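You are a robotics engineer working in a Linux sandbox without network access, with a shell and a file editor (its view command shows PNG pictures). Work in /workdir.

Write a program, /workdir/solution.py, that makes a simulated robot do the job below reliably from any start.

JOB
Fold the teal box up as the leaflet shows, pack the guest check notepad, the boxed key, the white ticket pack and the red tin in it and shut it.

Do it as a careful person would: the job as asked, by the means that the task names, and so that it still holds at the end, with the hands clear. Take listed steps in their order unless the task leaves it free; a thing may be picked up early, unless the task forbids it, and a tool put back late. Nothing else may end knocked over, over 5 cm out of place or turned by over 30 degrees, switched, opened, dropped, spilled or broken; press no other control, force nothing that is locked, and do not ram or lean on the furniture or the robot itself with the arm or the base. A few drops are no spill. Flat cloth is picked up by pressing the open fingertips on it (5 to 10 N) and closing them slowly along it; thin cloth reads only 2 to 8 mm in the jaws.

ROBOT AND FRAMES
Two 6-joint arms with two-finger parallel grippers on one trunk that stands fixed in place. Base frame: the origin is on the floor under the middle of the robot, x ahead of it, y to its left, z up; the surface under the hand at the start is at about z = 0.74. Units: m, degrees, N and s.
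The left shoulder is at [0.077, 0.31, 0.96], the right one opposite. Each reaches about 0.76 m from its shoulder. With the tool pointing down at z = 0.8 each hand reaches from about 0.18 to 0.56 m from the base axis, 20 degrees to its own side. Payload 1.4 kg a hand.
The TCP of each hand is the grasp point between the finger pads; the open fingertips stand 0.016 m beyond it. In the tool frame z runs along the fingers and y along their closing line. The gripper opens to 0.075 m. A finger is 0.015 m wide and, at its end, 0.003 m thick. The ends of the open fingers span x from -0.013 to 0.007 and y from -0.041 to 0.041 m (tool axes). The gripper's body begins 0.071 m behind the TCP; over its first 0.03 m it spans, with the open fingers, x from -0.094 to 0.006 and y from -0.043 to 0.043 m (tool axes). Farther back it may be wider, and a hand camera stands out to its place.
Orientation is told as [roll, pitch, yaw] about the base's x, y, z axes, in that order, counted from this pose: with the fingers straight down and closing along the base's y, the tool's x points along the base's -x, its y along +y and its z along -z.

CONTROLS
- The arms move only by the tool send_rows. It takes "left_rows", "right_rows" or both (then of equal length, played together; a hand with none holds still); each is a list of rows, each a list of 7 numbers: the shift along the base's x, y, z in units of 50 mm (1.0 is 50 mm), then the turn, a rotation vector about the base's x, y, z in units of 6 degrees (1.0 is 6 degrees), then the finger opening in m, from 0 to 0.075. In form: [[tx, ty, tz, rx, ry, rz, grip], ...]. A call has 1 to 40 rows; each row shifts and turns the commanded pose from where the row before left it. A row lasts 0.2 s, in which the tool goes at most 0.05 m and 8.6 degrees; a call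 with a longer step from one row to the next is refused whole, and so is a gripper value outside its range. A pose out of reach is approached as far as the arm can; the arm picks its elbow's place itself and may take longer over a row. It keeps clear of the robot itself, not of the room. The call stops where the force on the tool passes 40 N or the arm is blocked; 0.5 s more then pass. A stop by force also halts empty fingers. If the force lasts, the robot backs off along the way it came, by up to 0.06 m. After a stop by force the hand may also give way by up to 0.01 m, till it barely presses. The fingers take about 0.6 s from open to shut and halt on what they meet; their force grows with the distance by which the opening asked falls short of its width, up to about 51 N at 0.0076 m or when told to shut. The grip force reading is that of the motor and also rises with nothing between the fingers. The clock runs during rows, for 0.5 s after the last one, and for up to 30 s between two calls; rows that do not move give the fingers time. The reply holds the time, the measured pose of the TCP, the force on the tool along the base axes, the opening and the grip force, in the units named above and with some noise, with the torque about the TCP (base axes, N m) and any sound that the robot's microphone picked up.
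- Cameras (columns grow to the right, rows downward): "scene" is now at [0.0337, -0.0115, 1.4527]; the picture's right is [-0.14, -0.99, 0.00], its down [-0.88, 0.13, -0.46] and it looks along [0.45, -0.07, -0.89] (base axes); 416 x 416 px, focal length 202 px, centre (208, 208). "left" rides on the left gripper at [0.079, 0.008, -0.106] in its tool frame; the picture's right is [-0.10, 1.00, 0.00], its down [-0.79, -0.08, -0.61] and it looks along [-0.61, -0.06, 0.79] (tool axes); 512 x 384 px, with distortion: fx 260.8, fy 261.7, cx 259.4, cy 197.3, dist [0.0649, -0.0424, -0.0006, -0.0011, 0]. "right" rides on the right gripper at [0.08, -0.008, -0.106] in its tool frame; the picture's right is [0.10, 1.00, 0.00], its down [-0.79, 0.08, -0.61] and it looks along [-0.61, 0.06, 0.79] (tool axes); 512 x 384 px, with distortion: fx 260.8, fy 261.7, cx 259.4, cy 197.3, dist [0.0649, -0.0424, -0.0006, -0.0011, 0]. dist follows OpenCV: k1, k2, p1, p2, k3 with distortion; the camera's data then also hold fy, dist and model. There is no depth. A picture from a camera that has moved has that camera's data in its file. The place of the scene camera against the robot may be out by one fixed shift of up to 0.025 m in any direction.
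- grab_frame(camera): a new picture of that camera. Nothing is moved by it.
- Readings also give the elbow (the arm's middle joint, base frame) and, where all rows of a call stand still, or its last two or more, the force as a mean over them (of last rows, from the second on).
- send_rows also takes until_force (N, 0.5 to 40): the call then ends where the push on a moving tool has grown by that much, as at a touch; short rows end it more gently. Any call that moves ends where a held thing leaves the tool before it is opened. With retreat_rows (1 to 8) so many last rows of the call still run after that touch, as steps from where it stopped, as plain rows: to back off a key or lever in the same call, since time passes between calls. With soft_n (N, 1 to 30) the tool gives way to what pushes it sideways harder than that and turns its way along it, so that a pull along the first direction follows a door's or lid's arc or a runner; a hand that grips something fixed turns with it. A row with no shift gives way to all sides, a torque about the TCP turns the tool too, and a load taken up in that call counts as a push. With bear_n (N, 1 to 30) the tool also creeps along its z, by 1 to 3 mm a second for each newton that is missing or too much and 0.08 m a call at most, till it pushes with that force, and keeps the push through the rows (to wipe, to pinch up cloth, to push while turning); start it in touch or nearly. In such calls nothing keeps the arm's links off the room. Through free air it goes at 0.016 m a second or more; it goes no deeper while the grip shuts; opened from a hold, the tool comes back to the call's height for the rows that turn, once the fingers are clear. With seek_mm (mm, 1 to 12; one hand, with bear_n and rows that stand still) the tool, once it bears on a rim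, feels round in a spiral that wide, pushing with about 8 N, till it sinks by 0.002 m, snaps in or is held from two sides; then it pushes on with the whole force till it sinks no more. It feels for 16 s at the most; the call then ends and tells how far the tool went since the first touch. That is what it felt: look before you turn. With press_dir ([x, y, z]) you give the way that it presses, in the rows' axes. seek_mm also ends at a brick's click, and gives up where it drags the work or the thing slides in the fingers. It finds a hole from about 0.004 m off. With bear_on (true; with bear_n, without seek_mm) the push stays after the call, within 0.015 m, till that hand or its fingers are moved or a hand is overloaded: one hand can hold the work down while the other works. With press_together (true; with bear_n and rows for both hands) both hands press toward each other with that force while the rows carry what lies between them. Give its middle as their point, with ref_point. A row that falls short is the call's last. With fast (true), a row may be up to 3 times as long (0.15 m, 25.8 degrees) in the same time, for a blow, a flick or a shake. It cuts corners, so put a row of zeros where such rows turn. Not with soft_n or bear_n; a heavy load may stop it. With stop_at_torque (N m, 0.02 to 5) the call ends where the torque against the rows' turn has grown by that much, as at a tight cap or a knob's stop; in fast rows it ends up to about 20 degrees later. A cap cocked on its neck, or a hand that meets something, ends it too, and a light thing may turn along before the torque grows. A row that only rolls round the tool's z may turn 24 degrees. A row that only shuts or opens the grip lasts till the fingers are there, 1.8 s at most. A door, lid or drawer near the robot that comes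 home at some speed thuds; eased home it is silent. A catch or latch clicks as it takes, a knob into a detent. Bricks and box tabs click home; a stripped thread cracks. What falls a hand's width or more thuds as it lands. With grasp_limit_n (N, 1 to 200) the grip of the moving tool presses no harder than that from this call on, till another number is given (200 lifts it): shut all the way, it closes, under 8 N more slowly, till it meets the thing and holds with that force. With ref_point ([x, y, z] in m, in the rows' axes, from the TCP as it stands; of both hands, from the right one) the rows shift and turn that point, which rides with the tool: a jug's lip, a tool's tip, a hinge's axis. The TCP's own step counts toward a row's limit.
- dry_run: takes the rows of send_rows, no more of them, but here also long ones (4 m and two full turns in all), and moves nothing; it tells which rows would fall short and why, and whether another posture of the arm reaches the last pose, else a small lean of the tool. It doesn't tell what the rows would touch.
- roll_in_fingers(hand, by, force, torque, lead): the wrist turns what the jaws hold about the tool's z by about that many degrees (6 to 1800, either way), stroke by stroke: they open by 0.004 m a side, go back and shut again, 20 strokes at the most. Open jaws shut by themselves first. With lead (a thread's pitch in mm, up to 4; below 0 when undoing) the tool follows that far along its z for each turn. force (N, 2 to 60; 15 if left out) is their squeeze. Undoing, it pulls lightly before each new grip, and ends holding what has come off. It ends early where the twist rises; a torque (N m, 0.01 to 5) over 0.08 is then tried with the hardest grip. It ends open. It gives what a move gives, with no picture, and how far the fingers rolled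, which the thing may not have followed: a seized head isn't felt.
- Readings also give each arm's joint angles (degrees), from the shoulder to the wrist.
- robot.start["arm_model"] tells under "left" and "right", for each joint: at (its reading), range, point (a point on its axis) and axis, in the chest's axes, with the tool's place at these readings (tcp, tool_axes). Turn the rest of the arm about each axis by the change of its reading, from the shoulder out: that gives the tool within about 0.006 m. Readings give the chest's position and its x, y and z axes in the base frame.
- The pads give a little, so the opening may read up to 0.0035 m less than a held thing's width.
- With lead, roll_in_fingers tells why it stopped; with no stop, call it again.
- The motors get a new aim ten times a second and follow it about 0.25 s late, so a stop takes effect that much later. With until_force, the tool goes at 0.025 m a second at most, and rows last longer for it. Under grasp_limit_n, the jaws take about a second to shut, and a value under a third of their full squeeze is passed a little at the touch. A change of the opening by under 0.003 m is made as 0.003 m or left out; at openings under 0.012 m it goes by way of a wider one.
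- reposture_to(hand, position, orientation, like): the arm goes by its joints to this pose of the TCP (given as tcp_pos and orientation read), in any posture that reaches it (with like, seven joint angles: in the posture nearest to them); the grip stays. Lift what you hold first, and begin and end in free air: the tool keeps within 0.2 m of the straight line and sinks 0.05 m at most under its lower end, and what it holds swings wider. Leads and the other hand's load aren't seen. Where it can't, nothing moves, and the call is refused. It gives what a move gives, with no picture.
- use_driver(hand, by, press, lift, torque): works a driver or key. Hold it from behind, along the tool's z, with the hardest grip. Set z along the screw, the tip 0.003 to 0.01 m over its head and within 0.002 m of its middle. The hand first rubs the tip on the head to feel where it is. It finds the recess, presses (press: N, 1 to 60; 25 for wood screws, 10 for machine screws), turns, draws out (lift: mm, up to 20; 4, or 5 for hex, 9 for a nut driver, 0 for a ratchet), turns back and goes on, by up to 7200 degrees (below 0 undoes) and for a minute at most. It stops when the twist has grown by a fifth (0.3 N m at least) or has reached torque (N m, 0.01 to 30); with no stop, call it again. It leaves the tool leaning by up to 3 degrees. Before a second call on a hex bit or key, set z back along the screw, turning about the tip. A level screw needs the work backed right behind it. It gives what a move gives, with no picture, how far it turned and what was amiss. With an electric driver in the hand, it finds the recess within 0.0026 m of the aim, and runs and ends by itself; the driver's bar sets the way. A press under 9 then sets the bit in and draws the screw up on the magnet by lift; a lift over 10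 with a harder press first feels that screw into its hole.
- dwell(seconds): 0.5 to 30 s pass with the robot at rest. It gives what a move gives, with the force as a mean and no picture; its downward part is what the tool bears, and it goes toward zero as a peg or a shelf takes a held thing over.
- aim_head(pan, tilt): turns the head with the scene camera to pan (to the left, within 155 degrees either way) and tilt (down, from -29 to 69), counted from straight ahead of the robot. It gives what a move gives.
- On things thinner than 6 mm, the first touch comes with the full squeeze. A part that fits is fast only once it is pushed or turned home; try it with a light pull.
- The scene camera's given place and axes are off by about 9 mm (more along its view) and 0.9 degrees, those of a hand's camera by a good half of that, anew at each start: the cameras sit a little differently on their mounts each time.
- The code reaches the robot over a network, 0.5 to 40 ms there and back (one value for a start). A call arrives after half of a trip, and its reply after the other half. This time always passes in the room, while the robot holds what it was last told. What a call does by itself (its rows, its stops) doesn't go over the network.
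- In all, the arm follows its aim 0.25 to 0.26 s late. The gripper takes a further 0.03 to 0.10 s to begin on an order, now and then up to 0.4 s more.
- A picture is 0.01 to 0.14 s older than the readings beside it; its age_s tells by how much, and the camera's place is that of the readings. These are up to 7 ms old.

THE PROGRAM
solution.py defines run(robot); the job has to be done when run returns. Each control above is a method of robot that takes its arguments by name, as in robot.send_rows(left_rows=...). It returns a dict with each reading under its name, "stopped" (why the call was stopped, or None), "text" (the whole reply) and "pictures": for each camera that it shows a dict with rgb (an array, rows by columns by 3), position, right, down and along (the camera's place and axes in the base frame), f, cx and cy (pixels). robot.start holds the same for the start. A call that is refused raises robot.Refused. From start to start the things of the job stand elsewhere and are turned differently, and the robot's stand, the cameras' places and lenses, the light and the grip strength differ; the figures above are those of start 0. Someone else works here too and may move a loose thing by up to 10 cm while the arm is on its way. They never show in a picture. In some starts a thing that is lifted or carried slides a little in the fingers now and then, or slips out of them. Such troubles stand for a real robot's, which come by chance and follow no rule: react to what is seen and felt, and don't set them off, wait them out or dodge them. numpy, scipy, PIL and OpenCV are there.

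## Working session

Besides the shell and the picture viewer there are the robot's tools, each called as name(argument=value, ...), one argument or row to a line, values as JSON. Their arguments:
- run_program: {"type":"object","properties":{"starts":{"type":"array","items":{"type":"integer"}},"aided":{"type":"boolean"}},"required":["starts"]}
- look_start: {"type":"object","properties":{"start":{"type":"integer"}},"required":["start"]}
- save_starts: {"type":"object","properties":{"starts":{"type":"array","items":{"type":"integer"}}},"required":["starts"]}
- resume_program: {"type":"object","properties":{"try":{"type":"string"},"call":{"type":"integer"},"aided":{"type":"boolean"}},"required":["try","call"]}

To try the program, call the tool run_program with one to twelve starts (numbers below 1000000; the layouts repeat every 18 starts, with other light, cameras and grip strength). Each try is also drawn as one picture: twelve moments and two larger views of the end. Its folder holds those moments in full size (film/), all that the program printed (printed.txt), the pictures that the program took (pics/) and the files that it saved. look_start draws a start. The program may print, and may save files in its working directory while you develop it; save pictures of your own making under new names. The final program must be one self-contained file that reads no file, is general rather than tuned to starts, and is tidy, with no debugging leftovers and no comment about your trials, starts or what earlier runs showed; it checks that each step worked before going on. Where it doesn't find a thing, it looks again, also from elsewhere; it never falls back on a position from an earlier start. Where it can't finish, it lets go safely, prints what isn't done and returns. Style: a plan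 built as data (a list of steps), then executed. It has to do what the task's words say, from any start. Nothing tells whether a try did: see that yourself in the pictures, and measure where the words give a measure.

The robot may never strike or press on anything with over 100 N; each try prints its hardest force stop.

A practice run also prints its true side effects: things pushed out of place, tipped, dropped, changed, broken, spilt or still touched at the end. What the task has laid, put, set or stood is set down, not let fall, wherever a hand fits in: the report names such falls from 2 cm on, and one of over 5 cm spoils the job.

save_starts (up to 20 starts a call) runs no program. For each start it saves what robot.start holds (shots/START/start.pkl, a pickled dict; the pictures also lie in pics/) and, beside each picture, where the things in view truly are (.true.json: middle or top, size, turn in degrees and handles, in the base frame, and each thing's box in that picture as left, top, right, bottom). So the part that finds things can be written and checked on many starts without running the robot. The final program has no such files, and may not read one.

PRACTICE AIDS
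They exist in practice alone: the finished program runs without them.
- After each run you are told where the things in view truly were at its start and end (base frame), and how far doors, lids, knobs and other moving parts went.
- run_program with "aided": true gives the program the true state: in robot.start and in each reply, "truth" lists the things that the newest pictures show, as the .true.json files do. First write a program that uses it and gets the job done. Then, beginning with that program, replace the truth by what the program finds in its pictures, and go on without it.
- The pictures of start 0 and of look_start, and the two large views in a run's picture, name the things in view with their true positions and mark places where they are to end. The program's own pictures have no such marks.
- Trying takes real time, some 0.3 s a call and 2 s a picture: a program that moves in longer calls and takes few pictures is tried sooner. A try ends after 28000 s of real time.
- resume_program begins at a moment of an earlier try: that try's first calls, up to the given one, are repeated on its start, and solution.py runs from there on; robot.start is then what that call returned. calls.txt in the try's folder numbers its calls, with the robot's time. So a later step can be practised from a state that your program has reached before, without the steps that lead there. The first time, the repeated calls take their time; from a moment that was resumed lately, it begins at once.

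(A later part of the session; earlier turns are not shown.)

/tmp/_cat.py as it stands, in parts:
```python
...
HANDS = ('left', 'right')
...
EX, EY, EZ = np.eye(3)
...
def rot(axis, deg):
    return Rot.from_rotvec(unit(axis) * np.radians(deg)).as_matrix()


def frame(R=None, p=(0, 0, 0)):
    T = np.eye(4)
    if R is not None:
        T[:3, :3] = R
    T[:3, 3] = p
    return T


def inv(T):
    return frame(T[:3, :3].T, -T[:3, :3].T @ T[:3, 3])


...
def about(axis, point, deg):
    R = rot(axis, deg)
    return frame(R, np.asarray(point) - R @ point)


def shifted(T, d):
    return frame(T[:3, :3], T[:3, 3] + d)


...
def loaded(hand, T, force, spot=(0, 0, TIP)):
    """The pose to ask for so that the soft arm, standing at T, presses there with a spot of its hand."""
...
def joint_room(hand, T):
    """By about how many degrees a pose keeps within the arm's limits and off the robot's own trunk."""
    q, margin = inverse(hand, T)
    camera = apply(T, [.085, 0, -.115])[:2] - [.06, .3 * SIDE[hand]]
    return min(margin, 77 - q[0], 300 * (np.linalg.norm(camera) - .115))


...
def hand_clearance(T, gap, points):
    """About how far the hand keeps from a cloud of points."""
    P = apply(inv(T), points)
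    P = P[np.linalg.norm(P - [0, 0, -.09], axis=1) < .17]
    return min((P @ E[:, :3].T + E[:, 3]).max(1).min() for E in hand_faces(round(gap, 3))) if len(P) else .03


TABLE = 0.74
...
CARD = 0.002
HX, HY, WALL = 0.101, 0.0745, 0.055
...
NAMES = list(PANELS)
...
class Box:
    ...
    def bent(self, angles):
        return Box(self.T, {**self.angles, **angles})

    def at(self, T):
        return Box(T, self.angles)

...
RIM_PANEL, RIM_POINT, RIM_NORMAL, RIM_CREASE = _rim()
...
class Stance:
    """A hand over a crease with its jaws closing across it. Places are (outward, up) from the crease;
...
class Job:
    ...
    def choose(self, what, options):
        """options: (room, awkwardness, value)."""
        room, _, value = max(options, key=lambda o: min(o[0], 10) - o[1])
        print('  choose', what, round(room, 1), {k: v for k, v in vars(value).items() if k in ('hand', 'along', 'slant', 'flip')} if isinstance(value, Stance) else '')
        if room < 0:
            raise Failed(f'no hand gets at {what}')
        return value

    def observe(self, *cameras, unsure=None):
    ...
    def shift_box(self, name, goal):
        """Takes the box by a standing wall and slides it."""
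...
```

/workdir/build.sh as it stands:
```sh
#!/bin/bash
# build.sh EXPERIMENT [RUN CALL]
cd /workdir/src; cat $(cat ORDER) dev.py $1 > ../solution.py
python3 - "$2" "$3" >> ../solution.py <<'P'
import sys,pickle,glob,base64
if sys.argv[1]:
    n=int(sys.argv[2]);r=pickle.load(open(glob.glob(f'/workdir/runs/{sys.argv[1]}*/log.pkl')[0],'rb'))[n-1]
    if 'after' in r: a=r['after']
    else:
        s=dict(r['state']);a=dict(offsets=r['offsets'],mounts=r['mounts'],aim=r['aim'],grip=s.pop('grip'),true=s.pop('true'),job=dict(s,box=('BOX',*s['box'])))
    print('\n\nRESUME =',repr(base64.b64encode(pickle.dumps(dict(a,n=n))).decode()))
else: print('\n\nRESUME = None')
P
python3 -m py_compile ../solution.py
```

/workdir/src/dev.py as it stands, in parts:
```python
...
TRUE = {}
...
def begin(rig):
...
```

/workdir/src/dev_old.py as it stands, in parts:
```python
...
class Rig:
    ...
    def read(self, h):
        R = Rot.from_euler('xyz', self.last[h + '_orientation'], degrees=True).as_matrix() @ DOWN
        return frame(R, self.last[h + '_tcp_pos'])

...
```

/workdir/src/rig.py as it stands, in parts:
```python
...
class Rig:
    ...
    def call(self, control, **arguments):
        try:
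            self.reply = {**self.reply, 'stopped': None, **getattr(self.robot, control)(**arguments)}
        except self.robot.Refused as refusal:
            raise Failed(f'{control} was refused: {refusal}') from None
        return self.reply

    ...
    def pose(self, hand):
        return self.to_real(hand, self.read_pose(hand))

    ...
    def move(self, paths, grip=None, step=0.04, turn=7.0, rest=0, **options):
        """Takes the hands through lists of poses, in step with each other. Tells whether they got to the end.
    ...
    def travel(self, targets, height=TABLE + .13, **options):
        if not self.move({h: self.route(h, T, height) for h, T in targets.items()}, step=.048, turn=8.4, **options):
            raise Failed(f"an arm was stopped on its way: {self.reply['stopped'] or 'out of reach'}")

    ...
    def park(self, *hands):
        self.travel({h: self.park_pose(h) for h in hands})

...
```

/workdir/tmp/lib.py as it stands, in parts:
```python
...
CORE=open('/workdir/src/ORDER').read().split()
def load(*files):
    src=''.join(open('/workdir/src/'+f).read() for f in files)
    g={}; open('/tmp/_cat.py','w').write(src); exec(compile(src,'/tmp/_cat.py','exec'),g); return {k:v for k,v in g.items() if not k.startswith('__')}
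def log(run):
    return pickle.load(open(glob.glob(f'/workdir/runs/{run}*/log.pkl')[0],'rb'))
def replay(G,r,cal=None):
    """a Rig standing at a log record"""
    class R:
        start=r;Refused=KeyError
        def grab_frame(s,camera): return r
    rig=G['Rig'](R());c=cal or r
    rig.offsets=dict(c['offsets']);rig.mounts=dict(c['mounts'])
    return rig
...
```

resume_program(
  try="036_start0",
  call=229,
  aided=true,
)

```text
start 0: the program ran to its end; ended at 547 s after 101 calls; force stops 2, the hardest at 40 N; side effects: none; picture: runs/042_start0/film.png
truly, at the start (base frame, m): teal box middle [0.442, -0.293, 0.741], turned -3.0 degrees; guest check notepad middle [0.525, 0.176, 0.748], turned 109.0 degrees; teal box inside top [0.442, -0.292, 0.742], turned -3.0 degrees; boxed key middle [0.41, 0.143, 0.748], turned -101.0 degrees; white ticket pack middle [0.635, 0.149, 0.748], turned 20.0 degrees; red tin middle [0.408, 0.257, 0.748], turned 173.0 degrees; teal box left back ear middle [0.318, -0.186, 0.741], turned to 0.0 degrees (shut 90.0, open 0.0); teal box left lid wing middle [0.332, -0.084, 0.741], turned to 0.0 degrees (shut 90.0, open 0.0); teal box left side middle [0.313, -0.288, 0.741], turned to 0.0 degrees (shut 90.0, open 0.0); teal box back wall middle [0.446, -0.191, 0.741], turned to -0.0 degrees (shut 90.0, open 0.0); teal box lid middle [0.451, -0.093, 0.741], turned to 0.0 degrees (shut 90.0, open 0.0); teal box left front ear middle [0.309, -0.389, 0.741], turned to -0.0 degrees (shut 90.0, open 0.0); teal box lid flap middle [0.455, 0.001, 0.741], turned to -0.0 degrees (shut 90.0, open 0.0); teal box front wall middle [0.437, -0.396, 0.741], turned to -0.0 degrees (shut 90.0, open 0.0); teal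 box right back ear middle [0.575, -0.198, 0.741], turned to 0.0 degrees (shut 90.0, open 0.0); teal box right lid wing middle [0.57, -0.095, 0.741], turned to 0.0 degrees (shut 90.0, open 0.0)
truly, at the end (base frame, m): teal box middle [0.412, -0.41, 0.741], turned 3.0 degrees; guest check notepad middle [0.525, 0.176, 0.748], turned 109.0 degrees; teal box inside top [0.412, -0.409, 0.742], turned 3.0 degrees; boxed key middle [0.41, 0.143, 0.748], turned -101.0 degrees; white ticket pack middle [0.635, 0.149, 0.748], turned 20.0 degrees; red tin middle [0.408, 0.257, 0.748], turned 173.0 degrees; teal box lid flap middle [0.397, -0.14, 0.765], turned to 92.9 degrees (shut 90.0, open 0.0); teal box lid middle [0.401, -0.21, 0.741], turned to 0.0 degrees (shut 90.0, open 0.0); teal box right lid wing middle [0.496, -0.201, 0.762], turned to 95.1 degrees (shut 90.0, open 0.0); teal box left lid wing middle [0.304, -0.212, 0.762], turned to 91.5 degrees (shut 90.0, open 0.0); teal box back wall middle [0.406, -0.308, 0.741], turned to -0.0 degrees (shut 90.0, open 0.0); teal box right back ear middle [0.48, -0.329, 0.769], turned to 80.4 degrees (shut 90.0, open 0.0); teal box left back ear middle [0.336, -0.339, 0.769], turned to 83.3 degrees (shut 90.0, open 0.0); teal box left side middle [0.311, -0.416, 0.769], turned to 89.3 degrees (shut 90.0, open 0.0); teal box right side middle [0.513, -0.405, 0.769], turned to 89.2 degrees (shut 90.0, open 0.0); leaflet middle [0.757, -0.178, 0.873], turned -83.0 degrees
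truly, parts that move: teal box left back ear turns from 90 (shut) to 0 (open) degrees: 0 at the start, 0 to 83.4 on the way, 83.3 at the end; teal box left lid wing turns from 90 (shut) to 0 (open) degrees: 0 at the start, 0 to 156.9 on the way, 91.5 at the end; teal box left side turns from 90 (shut) to 0 (open) degrees: 0 at the start, 0 to 89.4 on the way, 89.3 at the end; teal box back wall turns from 90 (shut) to 0 (open) degrees: -0 at the start, -0.5 to -0 on the way, -0 at the end; teal box lid turns from 90 (shut) to 0 (open) degrees: 0 at the start, 0 to 0.4 on the way, 0 at the end; teal box left front ear turns from 90 (shut) to 0 (open) degrees: -0 at the start, -0 to 89.6 on the way, 89.6 at the end; teal box lid flap turns from 90 (shut) to 0 (open) degrees: -0 at the start, -0 to 169.9 on the way, 92.9 at the end; teal box front wall turns from 90 (shut) to 0 (open) degrees: -0 at the start, -0 to 89.5 on the way, 89.5 at the end
7 34 -5 34] lean -1.7 gap 1.5 15.5 F [1 0 8] 0.1
   #268 wing- shut [-7 34 -6 34] lean -1.6 gap 0.9 51.0 F [ 0 -1  7] 0.1 wing-:88 [0.42, -0.398]
   #270 wing- bent r=0.034 [-37   7 -28  13] lean 33.1 gap 11.2 13.5 F [0 0 7] -0.3 wing-:157 [0.419, -0.397]
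   #272 wing- held r=0.034 [-37   7 -28  13] lean 33.1 gap 11.2 13.5 F [ 1 -1  7] -0.2 wing-:157 [0.419, -0.397]
  see #276 [ 0.422 -0.401] 2.3 share 0.71 err [-2  0  0  0] wing-:92/92
  choose wing+ 20.2 {'hand': 'right', 'along': 0.215, 'slant': 0, 'flip': 1}
  see #279 [ 0.426 -0.401] 1.7 share 0.77 err [2 0 0 0] wing-:89/92 wing+:-1/0
   #281 wing+ press [-14   0  55  -1] lean -0.4 gap 68.8 0.0 F [-1  0 22] 0.7
   #282 wing+ pinch [-13   0  46  -2] lean -1.4 gap 59.5 11.2 F [-2  0 22] 0.5
   #285 wing+ leant [-14   0  21  19] lean 28.8 gap 40.0 0.1 F [-2  0 17] 0.2 wing+:13 [0.422, -0.399]
  see #288 [ 0.425 -0.401] 1.5 share 0.78 err [0 0 0 0] wing-:89/92 wing+:2/13
   #290 wing+ back [-12   2  63   1] lean -0.5 gap 75.0 0.1 F [1 1 7] 0.3  [0.422, -0.399]
   #292 wing+ climbed [-1 35  1 35] lean 0.8 gap 2.5 6.9 F [2 0 8] 0.1
   #295 wing+ shut [-4 35 -3 35] lean 0.1 gap 0.9 50.9 F [ 0 -1  8] 0.0 wing+:90 [0.416, -0.397]
   #297 wing+ bent r=0.035 [-49   3 -40   8] lean 31.9 gap 10.9 9.4 F [-2  0  8] -0.3 wing+:166 [0.413, -0.399]
   #299 wing+ held r=0.035 [-49   3 -40   8] lean 31.9 gap 10.9 9.5 F [-2  0  8] -0.3 wing+:166 [0.413, -0.399]
  see #303 [ 0.412 -0.4  ] 2.4 share 0.71 err [-1  1  0  0] wing+:82/95
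  choose flap 16.3 {'hand': 'right', 'along': 0, 'slant': 0, 'flip': 1}
  see #306 [ 0.413 -0.397] 2.7 share 0.81 err [0 5 0 0] flap:3/1 wing-:88/92
   #308 flap press [-10   0  59   0] lean 0.0 gap 68.8 0.2 F [ 0 -2 24] 0.8
   #309 flap pinch [-9  0 48 -1] lean -0.9 gap 57.7 12.1 F [-1 -2 22] 0.7
   #312 flap leant [-11   1  35  26] lean 29.0 gap 53.0 7.5 F [ 1 -1 21] 0.5 flap:38 [0.411, -0.398]
  see #315 [ 0.413 -0.396] 2.6 share 0.81 err [0 4 0 0] flap:4/13
   #317 flap back [-9  2 66  2] lean -0.2 gap 75.0 0.0 F [0 1 6] 0.3  [0.411, -0.398]
   #319 flap climbed [-1 36  2 36] lean -0.4 gap 2.8 8.7 F [ 1 -1  8] 0.1
   #322 flap shut [-2 36 -1 36] lean -0.4 gap 0.9 50.9 F [ 0 -2  9] 0.1 flap:89 [0.409, -0.399]
   #324 flap bent r=0.036 [-48   2 -33   6] lean 13.3 gap 16.1 11.1 F [0 1 9] -0.3 flap:169 [0.412, -0.401]
   #326 flap held r=0.036 [-48   2 -33   6] lean 13.2 gap 16.1 10.6 F [-1  0  7] -0.3 flap:170 [0.412, -0.401]
  see #330 [ 0.415 -0.41 ] 3.8 share 0.59 err [1 2 0 1] flap:103/93
```

```bash
cd /workdir; grep -E "choose|see|held|bent|!" runs/042*/printed.txt | cut -c1-170
```

```text
  choose wall 33.9 {'hand': 'right', 'along': 0, 'slant': 0, 'flip': -1}
  see #238 [ 0.408 -0.399] 5.1 share 0.81 err [1 0 0 0] side+:94/89
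  choose wing- 10.2 {'hand': 'right', 'along': 0.215, 'slant': 0, 'flip': 1}
  see #241 [ 0.404 -0.399] 5.2 share 0.78 err [-3  1  0  0] wing-:2/0
  see #250 [ 0.404 -0.399] 4.9 share 0.69 err [-3  0  0  0] wing-:3/14
  ! 253 ['climb', 'take_panel', 'fold_flap'] stopped in row 2 (right hand): the force on the tool passed its limit at 40 N (the reading []
  ! 254 ['climb', 'take_panel', 'fold_flap'] stopped in row 5 (right hand): the force on the tool passed its limit at 40 N (the reading []
  see #261 [ 0.408 -0.402] 2.2 share 0.82 err [-8 -2  0 -2] wing-:17/14
   #270 wing- bent r=0.034 [-37   7 -28  13] lean 33.1 gap 11.2 13.5 F [0 0 7] -0.3 wing-:157 [0.419, -0.397]
   #272 wing- held r=0.034 [-37   7 -28  13] lean 33.1 gap 11.2 13.5 F [ 1 -1  7] -0.2 wing-:157 [0.419, -0.397]
  see #276 [ 0.422 -0.401] 2.3 share 0.71 err [-2  0  0  0] wing-:92/92
  choose wing+ 20.2 {'hand': 'right', 'along': 0.215, 'slant': 0, 'flip': 1}
  see #279 [ 0.426 -0.401] 1.7 share 0.77 err [2 0 0 0] wing-:89/92 wing+:-1/0
  see #288 [ 0.425 -0.401] 1.5 share 0.78 err [0 0 0 0] wing-:89/92 wing+:2/13
   #297 wing+ bent r=0.035 [-49   3 -40   8] lean 31.9 gap 10.9 9.4 F [-2  0  8] -0.3 wing+:166 [0.413, -0.399]
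   #299 wing+ held r=0.035 [-49   3 -40   8] lean 31.9 gap 10.9 9.5 F [-2  0  8] -0.3 wing+:166 [0.413, -0.399]
  see #303 [ 0.412 -0.4  ] 2.4 share 0.71 err [-1  1  0  0] wing+:82/95
  choose flap 16.3 {'hand': 'right', 'along': 0, 'slant': 0, 'flip': 1}
  see #306 [ 0.413 -0.397] 2.7 share 0.81 err [0 5 0 0] flap:3/1 wing-:88/92
  see #315 [ 0.413 -0.396] 2.6 share 0.81 err [0 4 0 0] flap:4/13
   #324 flap bent r=0.036 [-48   2 -33   6] lean 13.3 gap 16.1 11.1 F [0 1 9] -0.3 flap:169 [0.412, -0.401]
   #326 flap held r=0.036 [-48   2 -33   6] lean 13.2 gap 16.1 10.6 F [-1  0  7] -0.3 flap:170 [0.412, -0.401]
  see #330 [ 0.415 -0.41 ] 3.8 share 0.59 err [1 2 0 1] flap:103/93
```

```bash
cd /workdir; sed -n '/#250/,/#261/p' runs/042*/printed.txt | cut -c1-150; grep -B9 "#250" runs/042*/printed.txt | cut -c1-150 | tail -8; cat > src/e15.py <<'E'


def panel_points(box, names):
    keep = np.isin(RIM_PANEL, [NAMES.index(n) for n in names])
    F = np.array([box.frames[n] for n in NAMES])[RIM_PANEL]
    return (np.einsum('nij,nj->ni', F[:, :3, :3], RIM_POINT) + F[:, :3, 3])[keep]


def tip_back(job, most=92):
    rig, box = job.rig, job.box
    lid = panel_points(box, ['flap', 'wing-', 'wing+', 'lid'])

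    def tilted(angle):
        return box.T @ about(-EX, (0, HY, CARD / 2), angle) @ inv(box.T)

    def options():
        for name, hand, along, slant, flip in itertools.product(('side-', 'side+'), HANDS, (0, -.015), (-40, -30, -20, 20, 30, 40), (1, -1)):
            s = Stance(box, name, hand, along, slant, flip)
            T = s.pose(0, (0, .03))
            tray = panel_points(box, [n for n in NAMES if 'ear' in n or n in ('front', 'inner')])
            room = min(job.room(hand, [T], .02, tray), job.room(hand, [tilted(a) @ T for a in np.linspace(0, most, 5)], .002, lid))
            yield room, abs(abs(slant) - 35) / 10 + (name == 'side+'), s

    s = job.choose('side', options())
    hand, T = s.hand, s.pose(0, (0, .03))
    rig.travel({hand: shifted(T, .05 * EZ)}, grip={hand: .03}, height=TABLE + .11)
    rig.move({hand: [T]}, step=.03, rest=1)
    rig.move({}, grip={hand: 0}, grasp_limit_n=200, rest=2)
    job.trace(s, 'gripped')
    T = rig.pose(hand)
    for part in np.array_split(np.linspace(0, most, 13)[1:], 3):
        rig.move({hand: [loaded(hand, tilted(a) @ T, -3 * EZ) for a in part]}, step=.02, rest=1)
        job.trace(s, f'tilt {part[-1]}')
        print(TRUE['teal box'])
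    rig.call('grab_frame', camera='scene')
    rig.call('dwell', seconds=10)
    rig.move({hand: [tilted(a) @ T for a in np.linspace(most, 0, 13)[1:]]}, step=.02, rest=1)
    job.trace(s, 'back')
    rig.move({}, grip={hand: .03}, rest=2)
    rig.move({hand: [shifted(T, .06 * EZ)]})
    rig.park(hand)
    job.box = job.box.bent({'back': 45})
    job.observe('scene', unsure={'back': 10, 'lid': 5})


def main(rig):
    job = self = begin(rig)
    tip_back(job)
E
./build.sh e15.py 042 330
```

```text
  see #250 [ 0.404 -0.399] 4.9 share 0.69 err [-3  0  0  0] wing-:3/14
   #252 wing- back [-6  0 68  0] lean -0.2 gap 74.4 0.0 F [ 1  0 11] 0.4  [0.405, -0.396]
  ! 253 ['climb', 'take_panel', 'fold_flap'] stopped in row 2 (right hand): the force on the tool passed its limit at 40 N (the reading []
  ! 254 ['climb', 'take_panel', 'fold_flap'] stopped in row 5 (right hand): the force on the tool passed its limit at 40 N (the reading []
   #254 wing- climbed [12 16 29 15] lean -2.2 gap 16.7 8.8 F [1 0 3] 0.2
   #257 wing- shut [22 13 22 13] lean -1.8 gap 0.0 39.3 F [0 0 0] 0.0  [0.414, -0.397]
  see #261 [ 0.408 -0.402] 2.2 share 0.82 err [-8 -2  0 -2] wing-:17/14
  choose wall 33.9 {'hand': 'right', 'along': 0, 'slant': 0, 'flip': -1}
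  see #238 [ 0.408 -0.399] 5.1 share 0.81 err [1 0 0 0] side+:94/89
  choose wing- 10.2 {'hand': 'right', 'along': 0.215, 'slant': 0, 'flip': 1}
  see #241 [ 0.404 -0.399] 5.2 share 0.78 err [-3  1  0  0] wing-:2/0
   #243 wing- press [-11  -1  58  -2] lean -0.7 gap 69.1 0.0 F [ 2  1 24] 1.0
   #244 wing- pinch [-10  -1  48  -2] lean -1.5 gap 58.0 14.3 F [ 0  0 22] 0.7
   #247 wing- leant [-7  2 19 16] lean 27.8 gap 30.1 0.0 F [-2 -1 16] 0.1 wing-:14 [0.405, -0.396]
  see #250 [ 0.404 -0.399] 4.9 share 0.69 err [-3  0  0  0] wing-:3/14
```

resume_program(
  try="042_start0",
  call=330,
  aided=true,
)

```text
start 0: the program ran to its end; ended at 547 s after 0 calls; force stops 2, the hardest at 40 N; side effects: none; picture: runs/043_start0/film.png
truly, at the start (base frame, m): teal box middle [0.442, -0.293, 0.741], turned -3.0 degrees; guest check notepad middle [0.525, 0.176, 0.748], turned 109.0 degrees; teal box inside top [0.442, -0.292, 0.742], turned -3.0 degrees; boxed key middle [0.41, 0.143, 0.748], turned -101.0 degrees; white ticket pack middle [0.635, 0.149, 0.748], turned 20.0 degrees; red tin middle [0.408, 0.257, 0.748], turned 173.0 degrees; teal box left back ear middle [0.318, -0.186, 0.741], turned to 0.0 degrees (shut 90.0, open 0.0); teal box left lid wing middle [0.332, -0.084, 0.741], turned to 0.0 degrees (shut 90.0, open 0.0); teal box left side middle [0.313, -0.288, 0.741], turned to 0.0 degrees (shut 90.0, open 0.0); teal box back wall middle [0.446, -0.191, 0.741], turned to -0.0 degrees (shut 90.0, open 0.0); teal box lid middle [0.451, -0.093, 0.741], turned to 0.0 degrees (shut 90.0, open 0.0); teal box left front ear middle [0.309, -0.389, 0.741], turned to -0.0 degrees (shut 90.0, open 0.0); teal box lid flap middle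 [0.455, 0.001, 0.741], turned to -0.0 degrees (shut 90.0, open 0.0); teal box front wall middle [0.437, -0.396, 0.741], turned to -0.0 degrees (shut 90.0, open 0.0); teal box right back ear middle [0.575, -0.198, 0.741], turned to 0.0 degrees (shut 90.0, open 0.0); teal box right lid wing middle [0.57, -0.095, 0.741], turned to 0.0 degrees (shut 90.0, open 0.0)
truly, at the end (base frame, m): teal box middle [0.412, -0.41, 0.741], turned 3.0 degrees; guest check notepad middle [0.525, 0.176, 0.748], turned 109.0 degrees; teal box inside top [0.412, -0.409, 0.742], turned 3.0 degrees; boxed key middle [0.41, 0.143, 0.748], turned -101.0 degrees; white ticket pack middle [0.635, 0.149, 0.748], turned 20.0 degrees; red tin middle [0.408, 0.257, 0.748], turned 173.0 degrees; teal box lid flap middle [0.397, -0.14, 0.765], turned to 92.9 degrees (shut 90.0, open 0.0); teal box lid middle [0.401, -0.21, 0.741], turned to 0.0 degrees (shut 90.0, open 0.0); teal box right lid wing middle [0.496, -0.201, 0.762], turned to 95.1 degrees (shut 90.0, open 0.0); teal box left lid wing middle [0.304, -0.212, 0.762], turned to 91.5 degrees (shut 90.0, open 0.0); teal box back wall middle [0.406, -0.308, 0.741], turned to -0.0 degrees (shut 90.0, open 0.0); teal box right back ear middle [0.48, -0.329, 0.769], turned to 80.4 degrees (shut 90.0, open 0.0); teal box left back ear middle [0.336, -0.339, 0.769], turned to 83.3 degrees (shut 90.0, open 0.0); teal box left side middle [0.311, -0.416, 0.769], turned to 89.3 degrees (shut 90.0, open 0.0); teal box right side middle [0.513, -0.405, 0.769], turned to 89.2 degrees (shut 90.0, open 0.0); leaflet middle [0.757, -0.178, 0.873], turned -83.0 degrees
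truly, parts that move: teal box left back ear turns from 90 (shut) to 0 (open) degrees: 0 at the start, 0 to 83.4 on the way, 83.3 at the end; teal box left lid wing turns from 90 (shut) to 0 (open) degrees: 0 at the start, 0 to 156.9 on the way, 91.5 at the end; teal box left side turns from 90 (shut) to 0 (open) degrees: 0 at the start, 0 to 89.4 on the way, 89.3 at the end; teal box back wall turns from 90 (shut) to 0 (open) degrees: -0 at the start, -0.5 to -0 on the way, -0 at the end; teal box lid turns from 90 (shut) to 0 (open) degrees: 0 at the start, 0 to 0.4 on the way, 0 at the end; teal box left front ear turns from 90 (shut) to 0 (open) degrees: -0 at the start, -0 to 89.6 on the way, 89.6 at the end; teal box lid flap turns from 90 (shut) to 0 (open) degrees: -0 at the start, -0 to 169.9 on the way, 92.9 at the end; teal box front wall turns from 90 (shut) to 0 (open) degrees: -0 at the start, -0 to 89.5 on the way, 89.5 at the end
  choose side -11.5 {'hand': 'right', 'along': 0, 'slant': 30, 'flip': -1}
Traceback (most recent call last):
  File "solution.py", line 1140, in tip_back
    s = job.choose('side', options())
  File "solution.py", line 737, in choose
    raise Failed(f'no hand gets at {what}')
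<run_path>.Failed: no hand gets at side
```

```bash
cd /workdir; cat >> tmp/lib.py <<'E'
def job_at(G,run,n):
    """Job and Rig as they stood after call n of a run"""
    r=log(run)[n-1]; a=r['after']; rig=replay(G,r,a); rig.aim=a['aim']; job=G['Job'](rig)
    vars(job).update({k:G['Box'](*v[1:]) if isinstance(v,tuple) and len(v)==3 and isinstance(v[0],str) else v for k,v in a['job'].items()})
    return job
E
cat > tmp/x.py <<'E'
import sys; sys.path.insert(0,'tmp')
from lib import *
G=load(*CORE,'e15.py'); globals().update(G)
job=job_at(G,'042',330); box=job.box
lid = panel_points(box, ['flap', 'wing-', 'wing+', 'lid'])
tray = panel_points(box, [n for n in NAMES if 'ear' in n or n in ('front', 'inner')])
def tilted(angle): return box.T @ about(-EX, (0, HY, CARD / 2), angle) @ inv(box.T)
for name,along,slant,flip,h in itertools.product(('side-',),(0,-.025),(20,30,40),(1,-1),(.03,.04)):
    s=Stance(box,name,'right',along,slant,flip);T=s.pose(0,(0,h))
    print(name,along,slant,flip,h,T[:3,0].round(1),round(job.room('right',[T],.02,tray)),[round(job.room('right',[tilted(a)@T],.002,lid)) for a in (0,45,80,92)])
E
python3 tmp/x.py
```

```text
side- 0 20 1 0.03 [ 0.1 -0.9  0.3] 10 [21, -9, -124, -142]
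side- 0 20 1 0.04 [ 0.1 -0.9  0.3] 19 [21, -6, -124, -142]
side- 0 20 -1 0.03 [-0.1  0.9 -0.3] 39 [39, -100, -146, -141]
side- 0 20 -1 0.04 [-0.1  0.9 -0.3] 39 [39, -103, -147, -141]
side- 0 30 1 0.03 [ 0.1 -0.9  0.5] -2 [27, -17, -140, -155]
side- 0 30 1 0.04 [ 0.1 -0.9  0.5] 8 [27, -14, -139, -155]
side- 0 30 -1 0.03 [-0.1  0.9 -0.5] 35 [33, -121, -139, -150]
side- 0 30 -1 0.04 [-0.1  0.9 -0.5] 36 [36, -124, -139, -151]
side- 0 40 1 0.03 [ 0.1 -0.8  0.6] -2 [18, -32, -154, -166]
side- 0 40 1 0.04 [ 0.1 -0.8  0.6] -5 [28, -32, -153, -165]
side- 0 40 -1 0.03 [-0.1  0.8 -0.6] 32 [16, -148, -149, -159]
side- 0 40 -1 0.04 [-0.1  0.8 -0.6] 34 [24, -149, -149, -159]
side- -0.025 20 1 0.03 [ 0.1 -0.9  0.3] 15 [15, 14, -124, -141]
side- -0.025 20 1 0.04 [ 0.1 -0.9  0.3] 15 [15, 18, -124, -141]
side- -0.025 20 -1 0.03 [-0.1  0.9 -0.3] 30 [30, 6, -145, -142]
side- -0.025 20 -1 0.04 [-0.1  0.9 -0.3] 34 [30, 4, -146, -142]
side- -0.025 30 1 0.03 [ 0.1 -0.9  0.5] 7 [20, -1, -140, -153]
side- -0.025 30 1 0.04 [ 0.1 -0.9  0.5] 16 [20, 0, -139, -153]
side- -0.025 30 -1 0.03 [-0.1  0.9 -0.5] 37 [37, -114, -140, -150]
side- -0.025 30 -1 0.04 [-0.1  0.9 -0.5] 37 [37, -117, -140, -151]
side- -0.025 40 1 0.03 [ 0.1 -0.8  0.6] -1 [18, -22, -153, -163]
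side- -0.025 40 1 0.04 [ 0.1 -0.8  0.6] 5 [26, -16, -152, -162]
side- -0.025 40 -1 0.03 [-0.1  0.8 -0.6] 27 [32, -145, -149, -158]
side- -0.025 40 -1 0.04 [-0.1  0.8 -0.6] 34 [34, -146, -149, -158]
```

```bash
cd /workdir; sed -i 's/(0,-.025),(20,30,40),(1,-1),(.03,.04)/(0,-.025),(-25,-35,-45),(1,-1),(.036,)/; s/for a in (0,45,80,92)\])/for a in (0,45,80,92)],[round(joint_room("right",tilted(a)@T)) for a in (0,45,92)])/' tmp/x.py; python3 tmp/x.py
```

```text
side- 0 -25 1 0.036 [ 0.1 -0.9 -0.4] -109 [-109, 32, 3, -13] [-9, 32, 21]
side- 0 -25 -1 0.036 [-0.1  0.9  0.4] 6 [30, 40, -104, -126] [36, 40, -26]
side- 0 -35 1 0.036 [ 0.1 -0.8 -0.6] -117 [-117, 25, 18, -4] [-17, 25, 30]
side- 0 -35 -1 0.036 [-0.1  0.8  0.6] -6 [27, 30, 9, -111] [27, 40, -11]
side- 0 -45 1 0.036 [ 0.  -0.7 -0.7] -125 [-125, 18, 35, 11] [-25, 18, 38]
side- 0 -45 -1 0.036 [-0.   0.7  0.7] -3 [13, 30, 19, 2] [17, 39, 2]
side- -0.025 -25 1 0.036 [ 0.1 -0.9 -0.4] -113 [-113, 28, 21, -2] [-13, 28, 17]
side- -0.025 -25 -1 0.036 [-0.1  0.9  0.4] -3 [30, 30, -103, -126] [32, 40, -26]
side- -0.025 -35 1 0.036 [ 0.1 -0.8 -0.6] -120 [-120, 21, 35, 14] [-20, 21, 26]
side- -0.025 -35 -1 0.036 [-0.1  0.8  0.6] -1 [22, 30, 10, -111] [22, 39, -11]
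side- -0.025 -45 1 0.036 [ 0.  -0.7 -0.7] -128 [-128, 14, 40, 29] [-28, 14, 32]
side- -0.025 -45 -1 0.036 [-0.   0.7  0.7] -6 [12, 30, 20, 1] [12, 40, 1]
```

```bash
cd /workdir; cat > tmp/x.py <<'E'
import sys; sys.path.insert(0,'tmp')
from lib import *
G=load(*CORE,'e15.py'); globals().update(G)
job=job_at(G,'042',330); box=job.box.at(np.eye(4))
lid = panel_points(box, ['flap', 'wing-', 'wing+', 'lid'])
tray = panel_points(box, [n for n in NAMES if 'ear' in n or n in ('front', 'inner')])
def tilted(angle): return about(-EX, (0, HY, CARD / 2), angle)
for name in ('side-','side+'):
  for along,slant,flip in ((-.025,-35,1),):
    sg=1 if name=='side-' else -1
    s=Stance(box,name,'right',along,slant*sg,flip*sg);T=s.pose(0,(0,.036))
    P=[tilted(a)@T for a in (0,30,60,92)]
    print(name,hand_clearance(T,.02,tray),hand_clearance(P[-1],.002,lid))
    for x in (.36,.40,.44):
        for y in (-.40,-.33,-.26):
            print(x,y,[round(min(joint_room('right',frame(rot(EZ,w),[x,y,TABLE])@Q) for Q in P)) for w in (-30,-20,-10,0,10,20,30)])
E
python3 tmp/x.py
```

```text
side- 0.018471819608159187 0.013911212202543127
0.36 -0.4 [-9, 1, -11, -22, -31, -39, -47]
0.36 -0.33 [-23, -11, 0, -9, -20, -30, -38]
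0.36 -0.26 [-63, -28, -14, -4, -5, -17, -27]
0.4 -0.4 [-18, -4, -5, -17, -27, -36, -43]
0.4 -0.33 [-47, -18, -5, -4, -16, -26, -35]
0.4 -0.26 [-92, -55, -21, -7, -2, -14, -25]
0.44 -0.4 [-43, -12, 0, -12, -23, -32, -40]
0.44 -0.33 [-80, -32, -10, 0, -13, -23, -33]
0.44 -0.26 [-122, -83, -36, -11, 0, -12, -23]
side+ 0.018471819608159187 0.014004796400525946
0.36 -0.4 [-91, -56, -15, -3, -10, -17, -24]
0.36 -0.33 [-115, -88, -55, -16, -1, -8, -16]
0.36 -0.26 [-145, -124, -98, -67, -32, -4, -6]
0.4 -0.4 [-130, -94, -51, -5, -8, -16, -23]
0.4 -0.33 [-153, -123, -89, -48, -5, -7, -15]
0.4 -0.26 [-181, -158, -130, -96, -56, -10, -6]
0.44 -0.4 [-169, -131, -87, -36, -31, -43, -52]
0.44 -0.33 [-190, -159, -122, -79, -30, -19, -31]
0.44 -0.26 [-217, -192, -162, -125, -82, -33, -19]
```

```bash
cd /workdir; cat > tmp/x.py <<'E'
import sys; sys.path.insert(0,'tmp')
from lib import *
G=load(*CORE,'e15.py'); globals().update(G)
job=job_at(G,'042',330); box=job.box.at(np.eye(4))
lid = panel_points(box, ['flap', 'wing-', 'wing+', 'lid'])
tray = panel_points(box, [n for n in NAMES if 'ear' in n or n in ('front', 'inner')])
def tilted(angle): return about(-EX, (0, HY, CARD / 2), angle)
for name in ('side-','side+'):
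  for along,slant,flip in ((-.01,-30,-1),):
    sg=1 if name=='side-' else -1
    s=Stance(box,name,'right',along,slant*sg,flip*sg);T=s.pose(0,(0,.038))
    P=[tilted(a)@T for a in (0,30,60,88)]
    print(name,hand_clearance(T,.02,tray),hand_clearance(P[-1],.002,lid), hand_clearance(T,.02,panel_points(box,[name]))) 
    for x in (.36,.40,.44):
        for y in (-.40,-.33,-.26):
            print(x,y,[round(min(joint_room('right',frame(rot(EZ,w),[x,y,TABLE])@Q) for Q in P)) for w in (0,10,20,30,40,50,60,70)])
E
python3 tmp/x.py
```

```text
side- -0.0008988742504456027 0.013361262015080144 0.008328139584400948
0.36 -0.4 [-25, -16, -2, -1, -15, -25, -17, -3]
0.36 -0.33 [-35, -30, -23, -12, -1, -13, -27, -23]
0.36 -0.26 [-41, -37, -32, -25, -16, -1, -8, -23]
0.4 -0.4 [-20, -8, 11, 9, -5, -13, -10, -19]
0.4 -0.33 [-31, -23, -13, 3, 8, -6, -16, -15]
0.4 -0.26 [-38, -32, -25, -15, 0, 11, -3, -15]
0.44 -0.4 [-16, -1, 15, 7, -2, -19, -40, -55]
0.44 -0.33 [-27, -18, -4, 16, 10, 2, -8, -28]
0.44 -0.26 [-34, -27, -18, -5, 15, 10, 2, -8]
side+ -0.0008988742504456027 0.01341577543346073 0.008232177557337702
0.36 -0.4 [-6, 4, 5, 1, -2, -3, -2, 0]
0.36 -0.33 [-17, -10, -1, 9, 7, 4, 3, 3]
0.36 -0.26 [-43, -19, -12, -4, 5, 8, 5, 3]
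0.4 -0.4 [-3, -10, -24, -33, -38, -39, -36, -28]
0.4 -0.33 [-25, -6, 4, -6, -19, -25, -26, -23]
0.4 -0.26 [-73, -36, -7, 2, -5, -19, -25, -27]
0.44 -0.4 [-28, -45, -60, -70, -76, -78, -75, -68]
0.44 -0.33 [-60, -17, -33, -48, -58, -64, -66, -63]
0.44 -0.26 [-103, -63, -16, -33, -48, -59, -65, -67]
```

```bash
cd /workdir; python3 - <<'P'
s=open('src/e15.py').read()
s=s.replace("most=92","most=88").replace("(0, -.015), (-40, -30, -20, 20, 30, 40)","(0, -.007), (-30, -27, 27, 30)").replace("(0, .03))","(0, .038))")
s=s.replace("    tip_back(job)\n","    job.shift_box('side-', frame(rot(EZ, 24), [.425, -.38, TABLE]))\n    tip_back(job)\n").replace("        print(TRUE['teal box'])\n","        print('   ', {k: TRUE['teal box'][k] for k in ('centre', 'yaw', 'tilt')})\n")
open('src/e15.py','w').write(s)
P
./build.sh e15.py 042 330
```

```text
(no output)
```

resume_program(
  try="042_start0",
  call=330,
  aided=true,
)

```text
start 0: the program ran to its end; ended at 589 s after 25 calls; force stops 0; side effects: none; picture: runs/044_start0/film.png
truly, at the start (base frame, m): teal box middle [0.442, -0.293, 0.741], turned -3.0 degrees; guest check notepad middle [0.525, 0.176, 0.748], turned 109.0 degrees; teal box inside top [0.442, -0.292, 0.742], turned -3.0 degrees; boxed key middle [0.41, 0.143, 0.748], turned -101.0 degrees; white ticket pack middle [0.635, 0.149, 0.748], turned 20.0 degrees; red tin middle [0.408, 0.257, 0.748], turned 173.0 degrees; teal box left back ear middle [0.318, -0.186, 0.741], turned to 0.0 degrees (shut 90.0, open 0.0); teal box left lid wing middle [0.332, -0.084, 0.741], turned to 0.0 degrees (shut 90.0, open 0.0); teal box left side middle [0.313, -0.288, 0.741], turned to 0.0 degrees (shut 90.0, open 0.0); teal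 box back wall middle [0.446, -0.191, 0.741], turned to -0.0 degrees (shut 90.0, open 0.0); teal box lid middle [0.451, -0.093, 0.741], turned to 0.0 degrees (shut 90.0, open 0.0); teal box left front ear middle [0.309, -0.389, 0.741], turned to -0.0 degrees (shut 90.0, open 0.0); teal box lid flap middle [0.455, 0.001, 0.741], turned to -0.0 degrees (shut 90.0, open 0.0); teal box front wall middle [0.437, -0.396, 0.741], turned to -0.0 degrees (shut 90.0, open 0.0); teal box right back ear middle [0.575, -0.198, 0.741], turned to 0.0 degrees (shut 90.0, open 0.0); teal box right lid wing middle [0.57, -0.095, 0.741], turned to 0.0 degrees (shut 90.0, open 0.0)
truly, at the end (base frame, m): teal box middle [0.419, -0.381, 0.741], turned 23.0 degrees; guest check notepad middle [0.525, 0.176, 0.748], turned 109.0 degrees; teal box inside top [0.418, -0.38, 0.742], turned 23.0 degrees; boxed key middle [0.41, 0.143, 0.748], turned -101.0 degrees; white ticket pack middle [0.635, 0.149, 0.748], turned 20.0 degrees; red tin middle [0.408, 0.257, 0.748], turned 173.0 degrees; teal box left side middle [0.325, -0.421, 0.769], turned to 88.9 degrees (shut 90.0, open 0.0); teal box left lid wing middle [0.262, -0.263, 0.831], turned to 91.5 degrees (shut 90.0, open 0.0); teal box left back ear middle [0.323, -0.342, 0.769], turned to 87.5 degrees (shut 90.0, open 0.0); teal box wall top middle [0.447, -0.448, 0.797], turned to 76.0 degrees (shut 90.0, open 0.0); teal box inner wall middle [0.446, -0.445, 0.77], turned to 103.0 degrees (shut 90.0, open 0.0); teal box front wall middle [0.448, -0.45, 0.769], turned to 89.6 degrees (shut 90.0, open 0.0); teal box lid flap middle [0.33, -0.175, 0.869], turned to 92.9 degrees (shut 90.0, open 0.0); teal box lid middle [0.348, -0.217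, 0.811], turned to -0.7 degrees (shut 90.0, open 0.0); teal box back wall middle [0.38, -0.292, 0.757], turned to 34.2 degrees (shut 90.0, open 0.0); short divider middle [0.366, -0.625, 0.755], turned -90.0 degrees
truly, parts that move: teal box left back ear turns from 90 (shut) to 0 (open) degrees: 0 at the start, 0 to 89.5 on the way, 87.5 at the end; teal box left lid wing turns from 90 (shut) to 0 (open) degrees: 0 at the start, 0 to 91.5 on the way, 91.5 at the end; teal box left side turns from 90 (shut) to 0 (open) degrees: 0 at the start, 0 to 91.4 on the way, 88.9 at the end; teal box back wall turns from 90 (shut) to 0 (open) degrees: -0 at the start, -1 to 88.2 on the way, 34.2 at the end; teal box lid turns from 90 (shut) to 0 (open) degrees: 0 at the start, -0.7 to 3.9 on the way, -0.7 at the end; teal box left front ear turns from 90 (shut) to 0 (open) degrees: -0 at the start, -0 to 89.6 on the way, 89.6 at the end; teal box lid flap turns from 90 (shut) to 0 (open) degrees: -0 at the start, -0 to 92.9 on the way, 92.9 at the end; teal box front wall turns from 90 (shut) to 0 (open) degrees: -0 at the start, -0 to 89.6 on the way, 89.6 at the end
  choose wall 38.1 {'hand': 'right', 'along': 0, 'slant': 0, 'flip': -1}
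  see #337 [ 0.423 -0.385] 23.3 share 0.67 err [ 1 -1  0  0] side+:93/89
  choose side 2.9 {'hand': 'right', 'along': -0.007, 'slant': -27, 'flip': -1}
   #341 side- gripped [ 0 39  1 39] lean -0.4 gap 1.2 51.1 F [0 0 1] -0.0  [0.419, -0.384]
   #343 side- tilt 29.333333333333332 [ 0 73  2 73] lean -1.9 gap 1.2 51.1 F [0 2 4] 0.0 top:81 inner:98 back:22 [0.413, -0.366]
    {'centre': [0.413, -0.366, 0.782], 'yaw': 23.0, 'tilt': 27}
   #345 side- tilt 58.666666666666664 [-1 88  1 88] lean -1.2 gap 1.2 50.7 F [-1  0  6] -0.0 top:76 inner:103 back:56 back ear-:88 back ear+:87 [0.403, -0.342]
    {'centre': [0.403, -0.342, 0.804], 'yaw': 23.0, 'tilt': 56}
   #347 side- tilt 88.0 [-1 85  0 85] lean -0.2 gap 1.2 51.0 F [ 0 -1  6] -0.0 top:76 inner:103 back:88 back ear-:90 back ear+:87 [0.393, -0.312]
    {'centre': [0.393, -0.312, 0.816], 'yaw': 24.0, 'tilt': 88}
   #351 side- back [ 1 38  2 38] lean -0.9 gap 1.2 50.8 F [0 0 1] -0.0 top:76 inner:103 back:34 back ear-:88 back ear+:85 [0.419, -0.382]
  see #355 [ 0.419 -0.384] 24.4 share 0.54 err [-2  0  0  2] top:90/76 inner:92/103 back:43/34 lid:-0/-1 back ear-:83/88 back ear+:80/85
```

```bash
cd /workdir; cat > tmp/x.py <<'E'
import sys; sys.path.insert(0,'tmp')
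from lib import *
for run in ('036','042','044'):
    last=None
    for i,r in enumerate(log(run)):
        if r.get('truth'):
            T={t['name']:t for t in r['truth']}
            v=tuple(T.get('teal box '+n,{}).get('now') for n in ('front wall','wall top','inner wall','left front ear','right front ear','left side','right side'))
            if v[1] is not None and (last is None or abs(v[1]-last)>.3): print(run,i+1,r['clock'],v); last=v[1]
print(T.keys()); print([t for n,t in T.items() if 'inner' in n or 'inside' in n])
E
python3 tmp/x.py | cut -c1-700
```

```text
036 204 379.4 (89.3, 37.5, 118.0, 89.6, 89.6, 88.3, 88.3)
036 206 382.0 (89.3, 47.5, 113.5, 89.6, 89.6, 88.5, 88.5)
036 208 383.8 (90.2, 83.6, 76.0, 89.8, 89.8, 89.1, 89.1)
036 210 385.3 (88.7, 70.3, 91.0, 89.5, 89.5, 89.1, 89.1)
036 212 388.0 (89.7, 74.5, 105.8, 89.6, 89.6, 89.1, 89.1)
036 216 390.8 (89.7, 74.9, 105.4, 89.6, 89.6, 89.1, 89.1)
036 218 392.2 (89.6, 81.1, 99.3, 89.6, 89.6, 89.1, 89.1)
036 220 394.0 (89.6, 88.3, 92.1, 89.6, 89.6, 89.1, 89.1)
036 222 395.6 (89.9, 88.7, 91.8, 90.0, 90.0, 89.2, 89.2)
036 224 396.8 (90.0, 89.2, 91.3, 89.6, 89.6, 89.2, 89.2)
036 226 398.4 (89.5, 88.6, 90.6, 89.6, 89.6, 89.2, 89.2)
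042 237 420.2 (89.5, 88.6, 90.6, 89.6, 89.6, 89.4, 89.2)
044 336 558.1 (89.5, 88.4, 90.8, 89.6, None, 89.4, 89.2)
044 343 564.3 (89.5, 81.0, 98.2, 89.6, None, 89.6, 88.6)
044 345 566.3 (89.6, 76.1, 103.0, 89.6, None, 88.9, None)
dict_keys(['teal box', 'guest check notepad', 'teal box inside', 'boxed key', 'white ticket pack', 'red tin', 'teal box left side', 'teal box left lid wing', 'teal box left back ear', 'teal box left front ear', 'teal box wall top', 'teal box inner wall', 'teal box front wall', 'teal box lid flap', 'teal box lid', 'teal box back wall'])
[{'name': 'teal box inside', 'top': [0.418, -0.38, 0.742], 'size': [0.176, 0.116], 'yaw': 23.0}, {'name': 'teal box inner wall', 'centre': [0.446, -0.445, 0.77], 'handles': [[0.446, -0.445, 0.751]], 'moves': 'turns', 'axis': [-0.92, -0.39, 0.0], 'pivot': [0.446, -0.446, 0.797], 'now': 103.0, 'shut_open': [90.0, 0.0]}]
```

View /workdir/runs/044_start0/film.png

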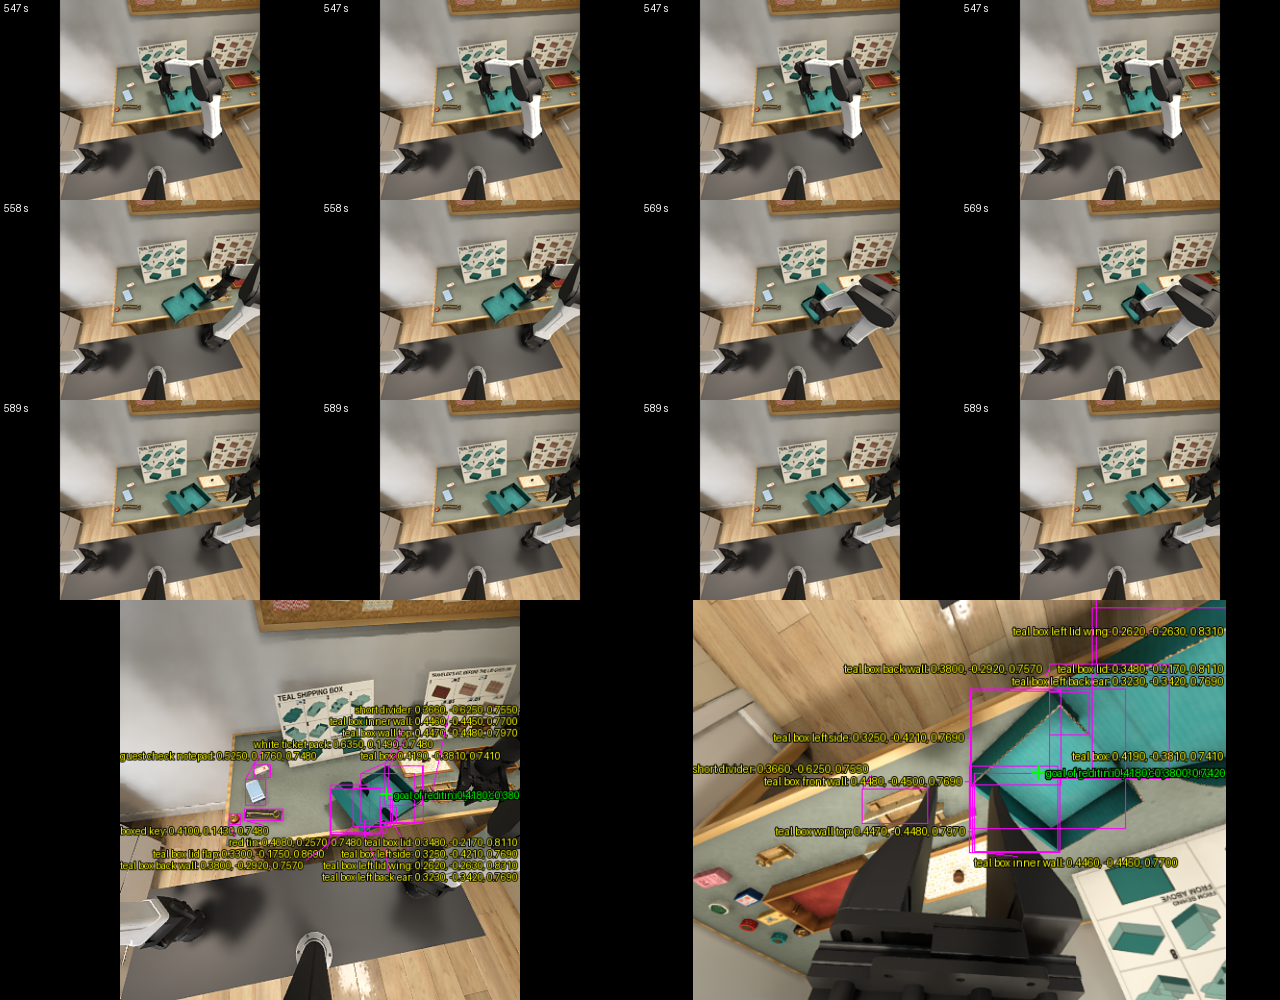

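```bash
cd /workdir; cat > src/e16.py <<'E'
HEEL = np.array([-.06, 0, -.055])


def press_home(job):
    rig, hand = job.rig, 'right'
    s = Stance(job.box, 'front', hand, -.05, -25, -1)
    x = -.002

    def heel(force, height=.018):
        T = s.pose(0, (x, height))
        rig.move({hand: [loaded(hand, T, -force * EZ, HEEL)]}, step=.01, turn=5, rest=2)
        job.trace(s, f'heel {force}')

    rig.travel({hand: s.pose(0, (x, .07))}, grip={hand: .025}, height=TABLE + .12)
    heel(0, .032)
    heel(5)
    heel(10)
    heel(15)
    heel(25)
    heel(0, .032)
    rig.move({hand: [s.pose(0, (x, .09))]}, grip={hand: .04}, rest=2)
    job.observe(hand, 'scene')


def main(rig):
    job = self = begin(rig)
    press_home(job)
    hand = 'right'
    s = Stance(job.box, 'side-', hand, 0, 0, -1)
    T = s.pose(0, (0, .038))
    rig.travel({hand: shifted(T, .05 * EZ)}, grip={hand: .03}, height=TABLE + .11)
    rig.move({hand: [T]}, step=.03, rest=1)
    rig.move({}, grip={hand: 0}, grasp_limit_n=200, rest=2)
    job.trace(s, 'gripped')
    rig.call('dwell', seconds=4)
    job.trace(s, 'waited')
    T = rig.pose(hand)
    rig.move({hand: [shifted(T, .02 * EZ)]}, step=.005, rest=2)
    job.trace(s, 'lifted')
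    rig.call('dwell', seconds=4)
    job.trace(s, 'waited')
    rig.move({hand: [T]}, step=.005, rest=2)
    job.trace(s, 'down')
    rig.move({}, grip={hand: .03}, rest=2)
    rig.move({hand: [shifted(T, .06 * EZ)]})
    job.observe(hand, 'scene')
E
./build.sh e16.py 044 355
```

```text
(no output)
```

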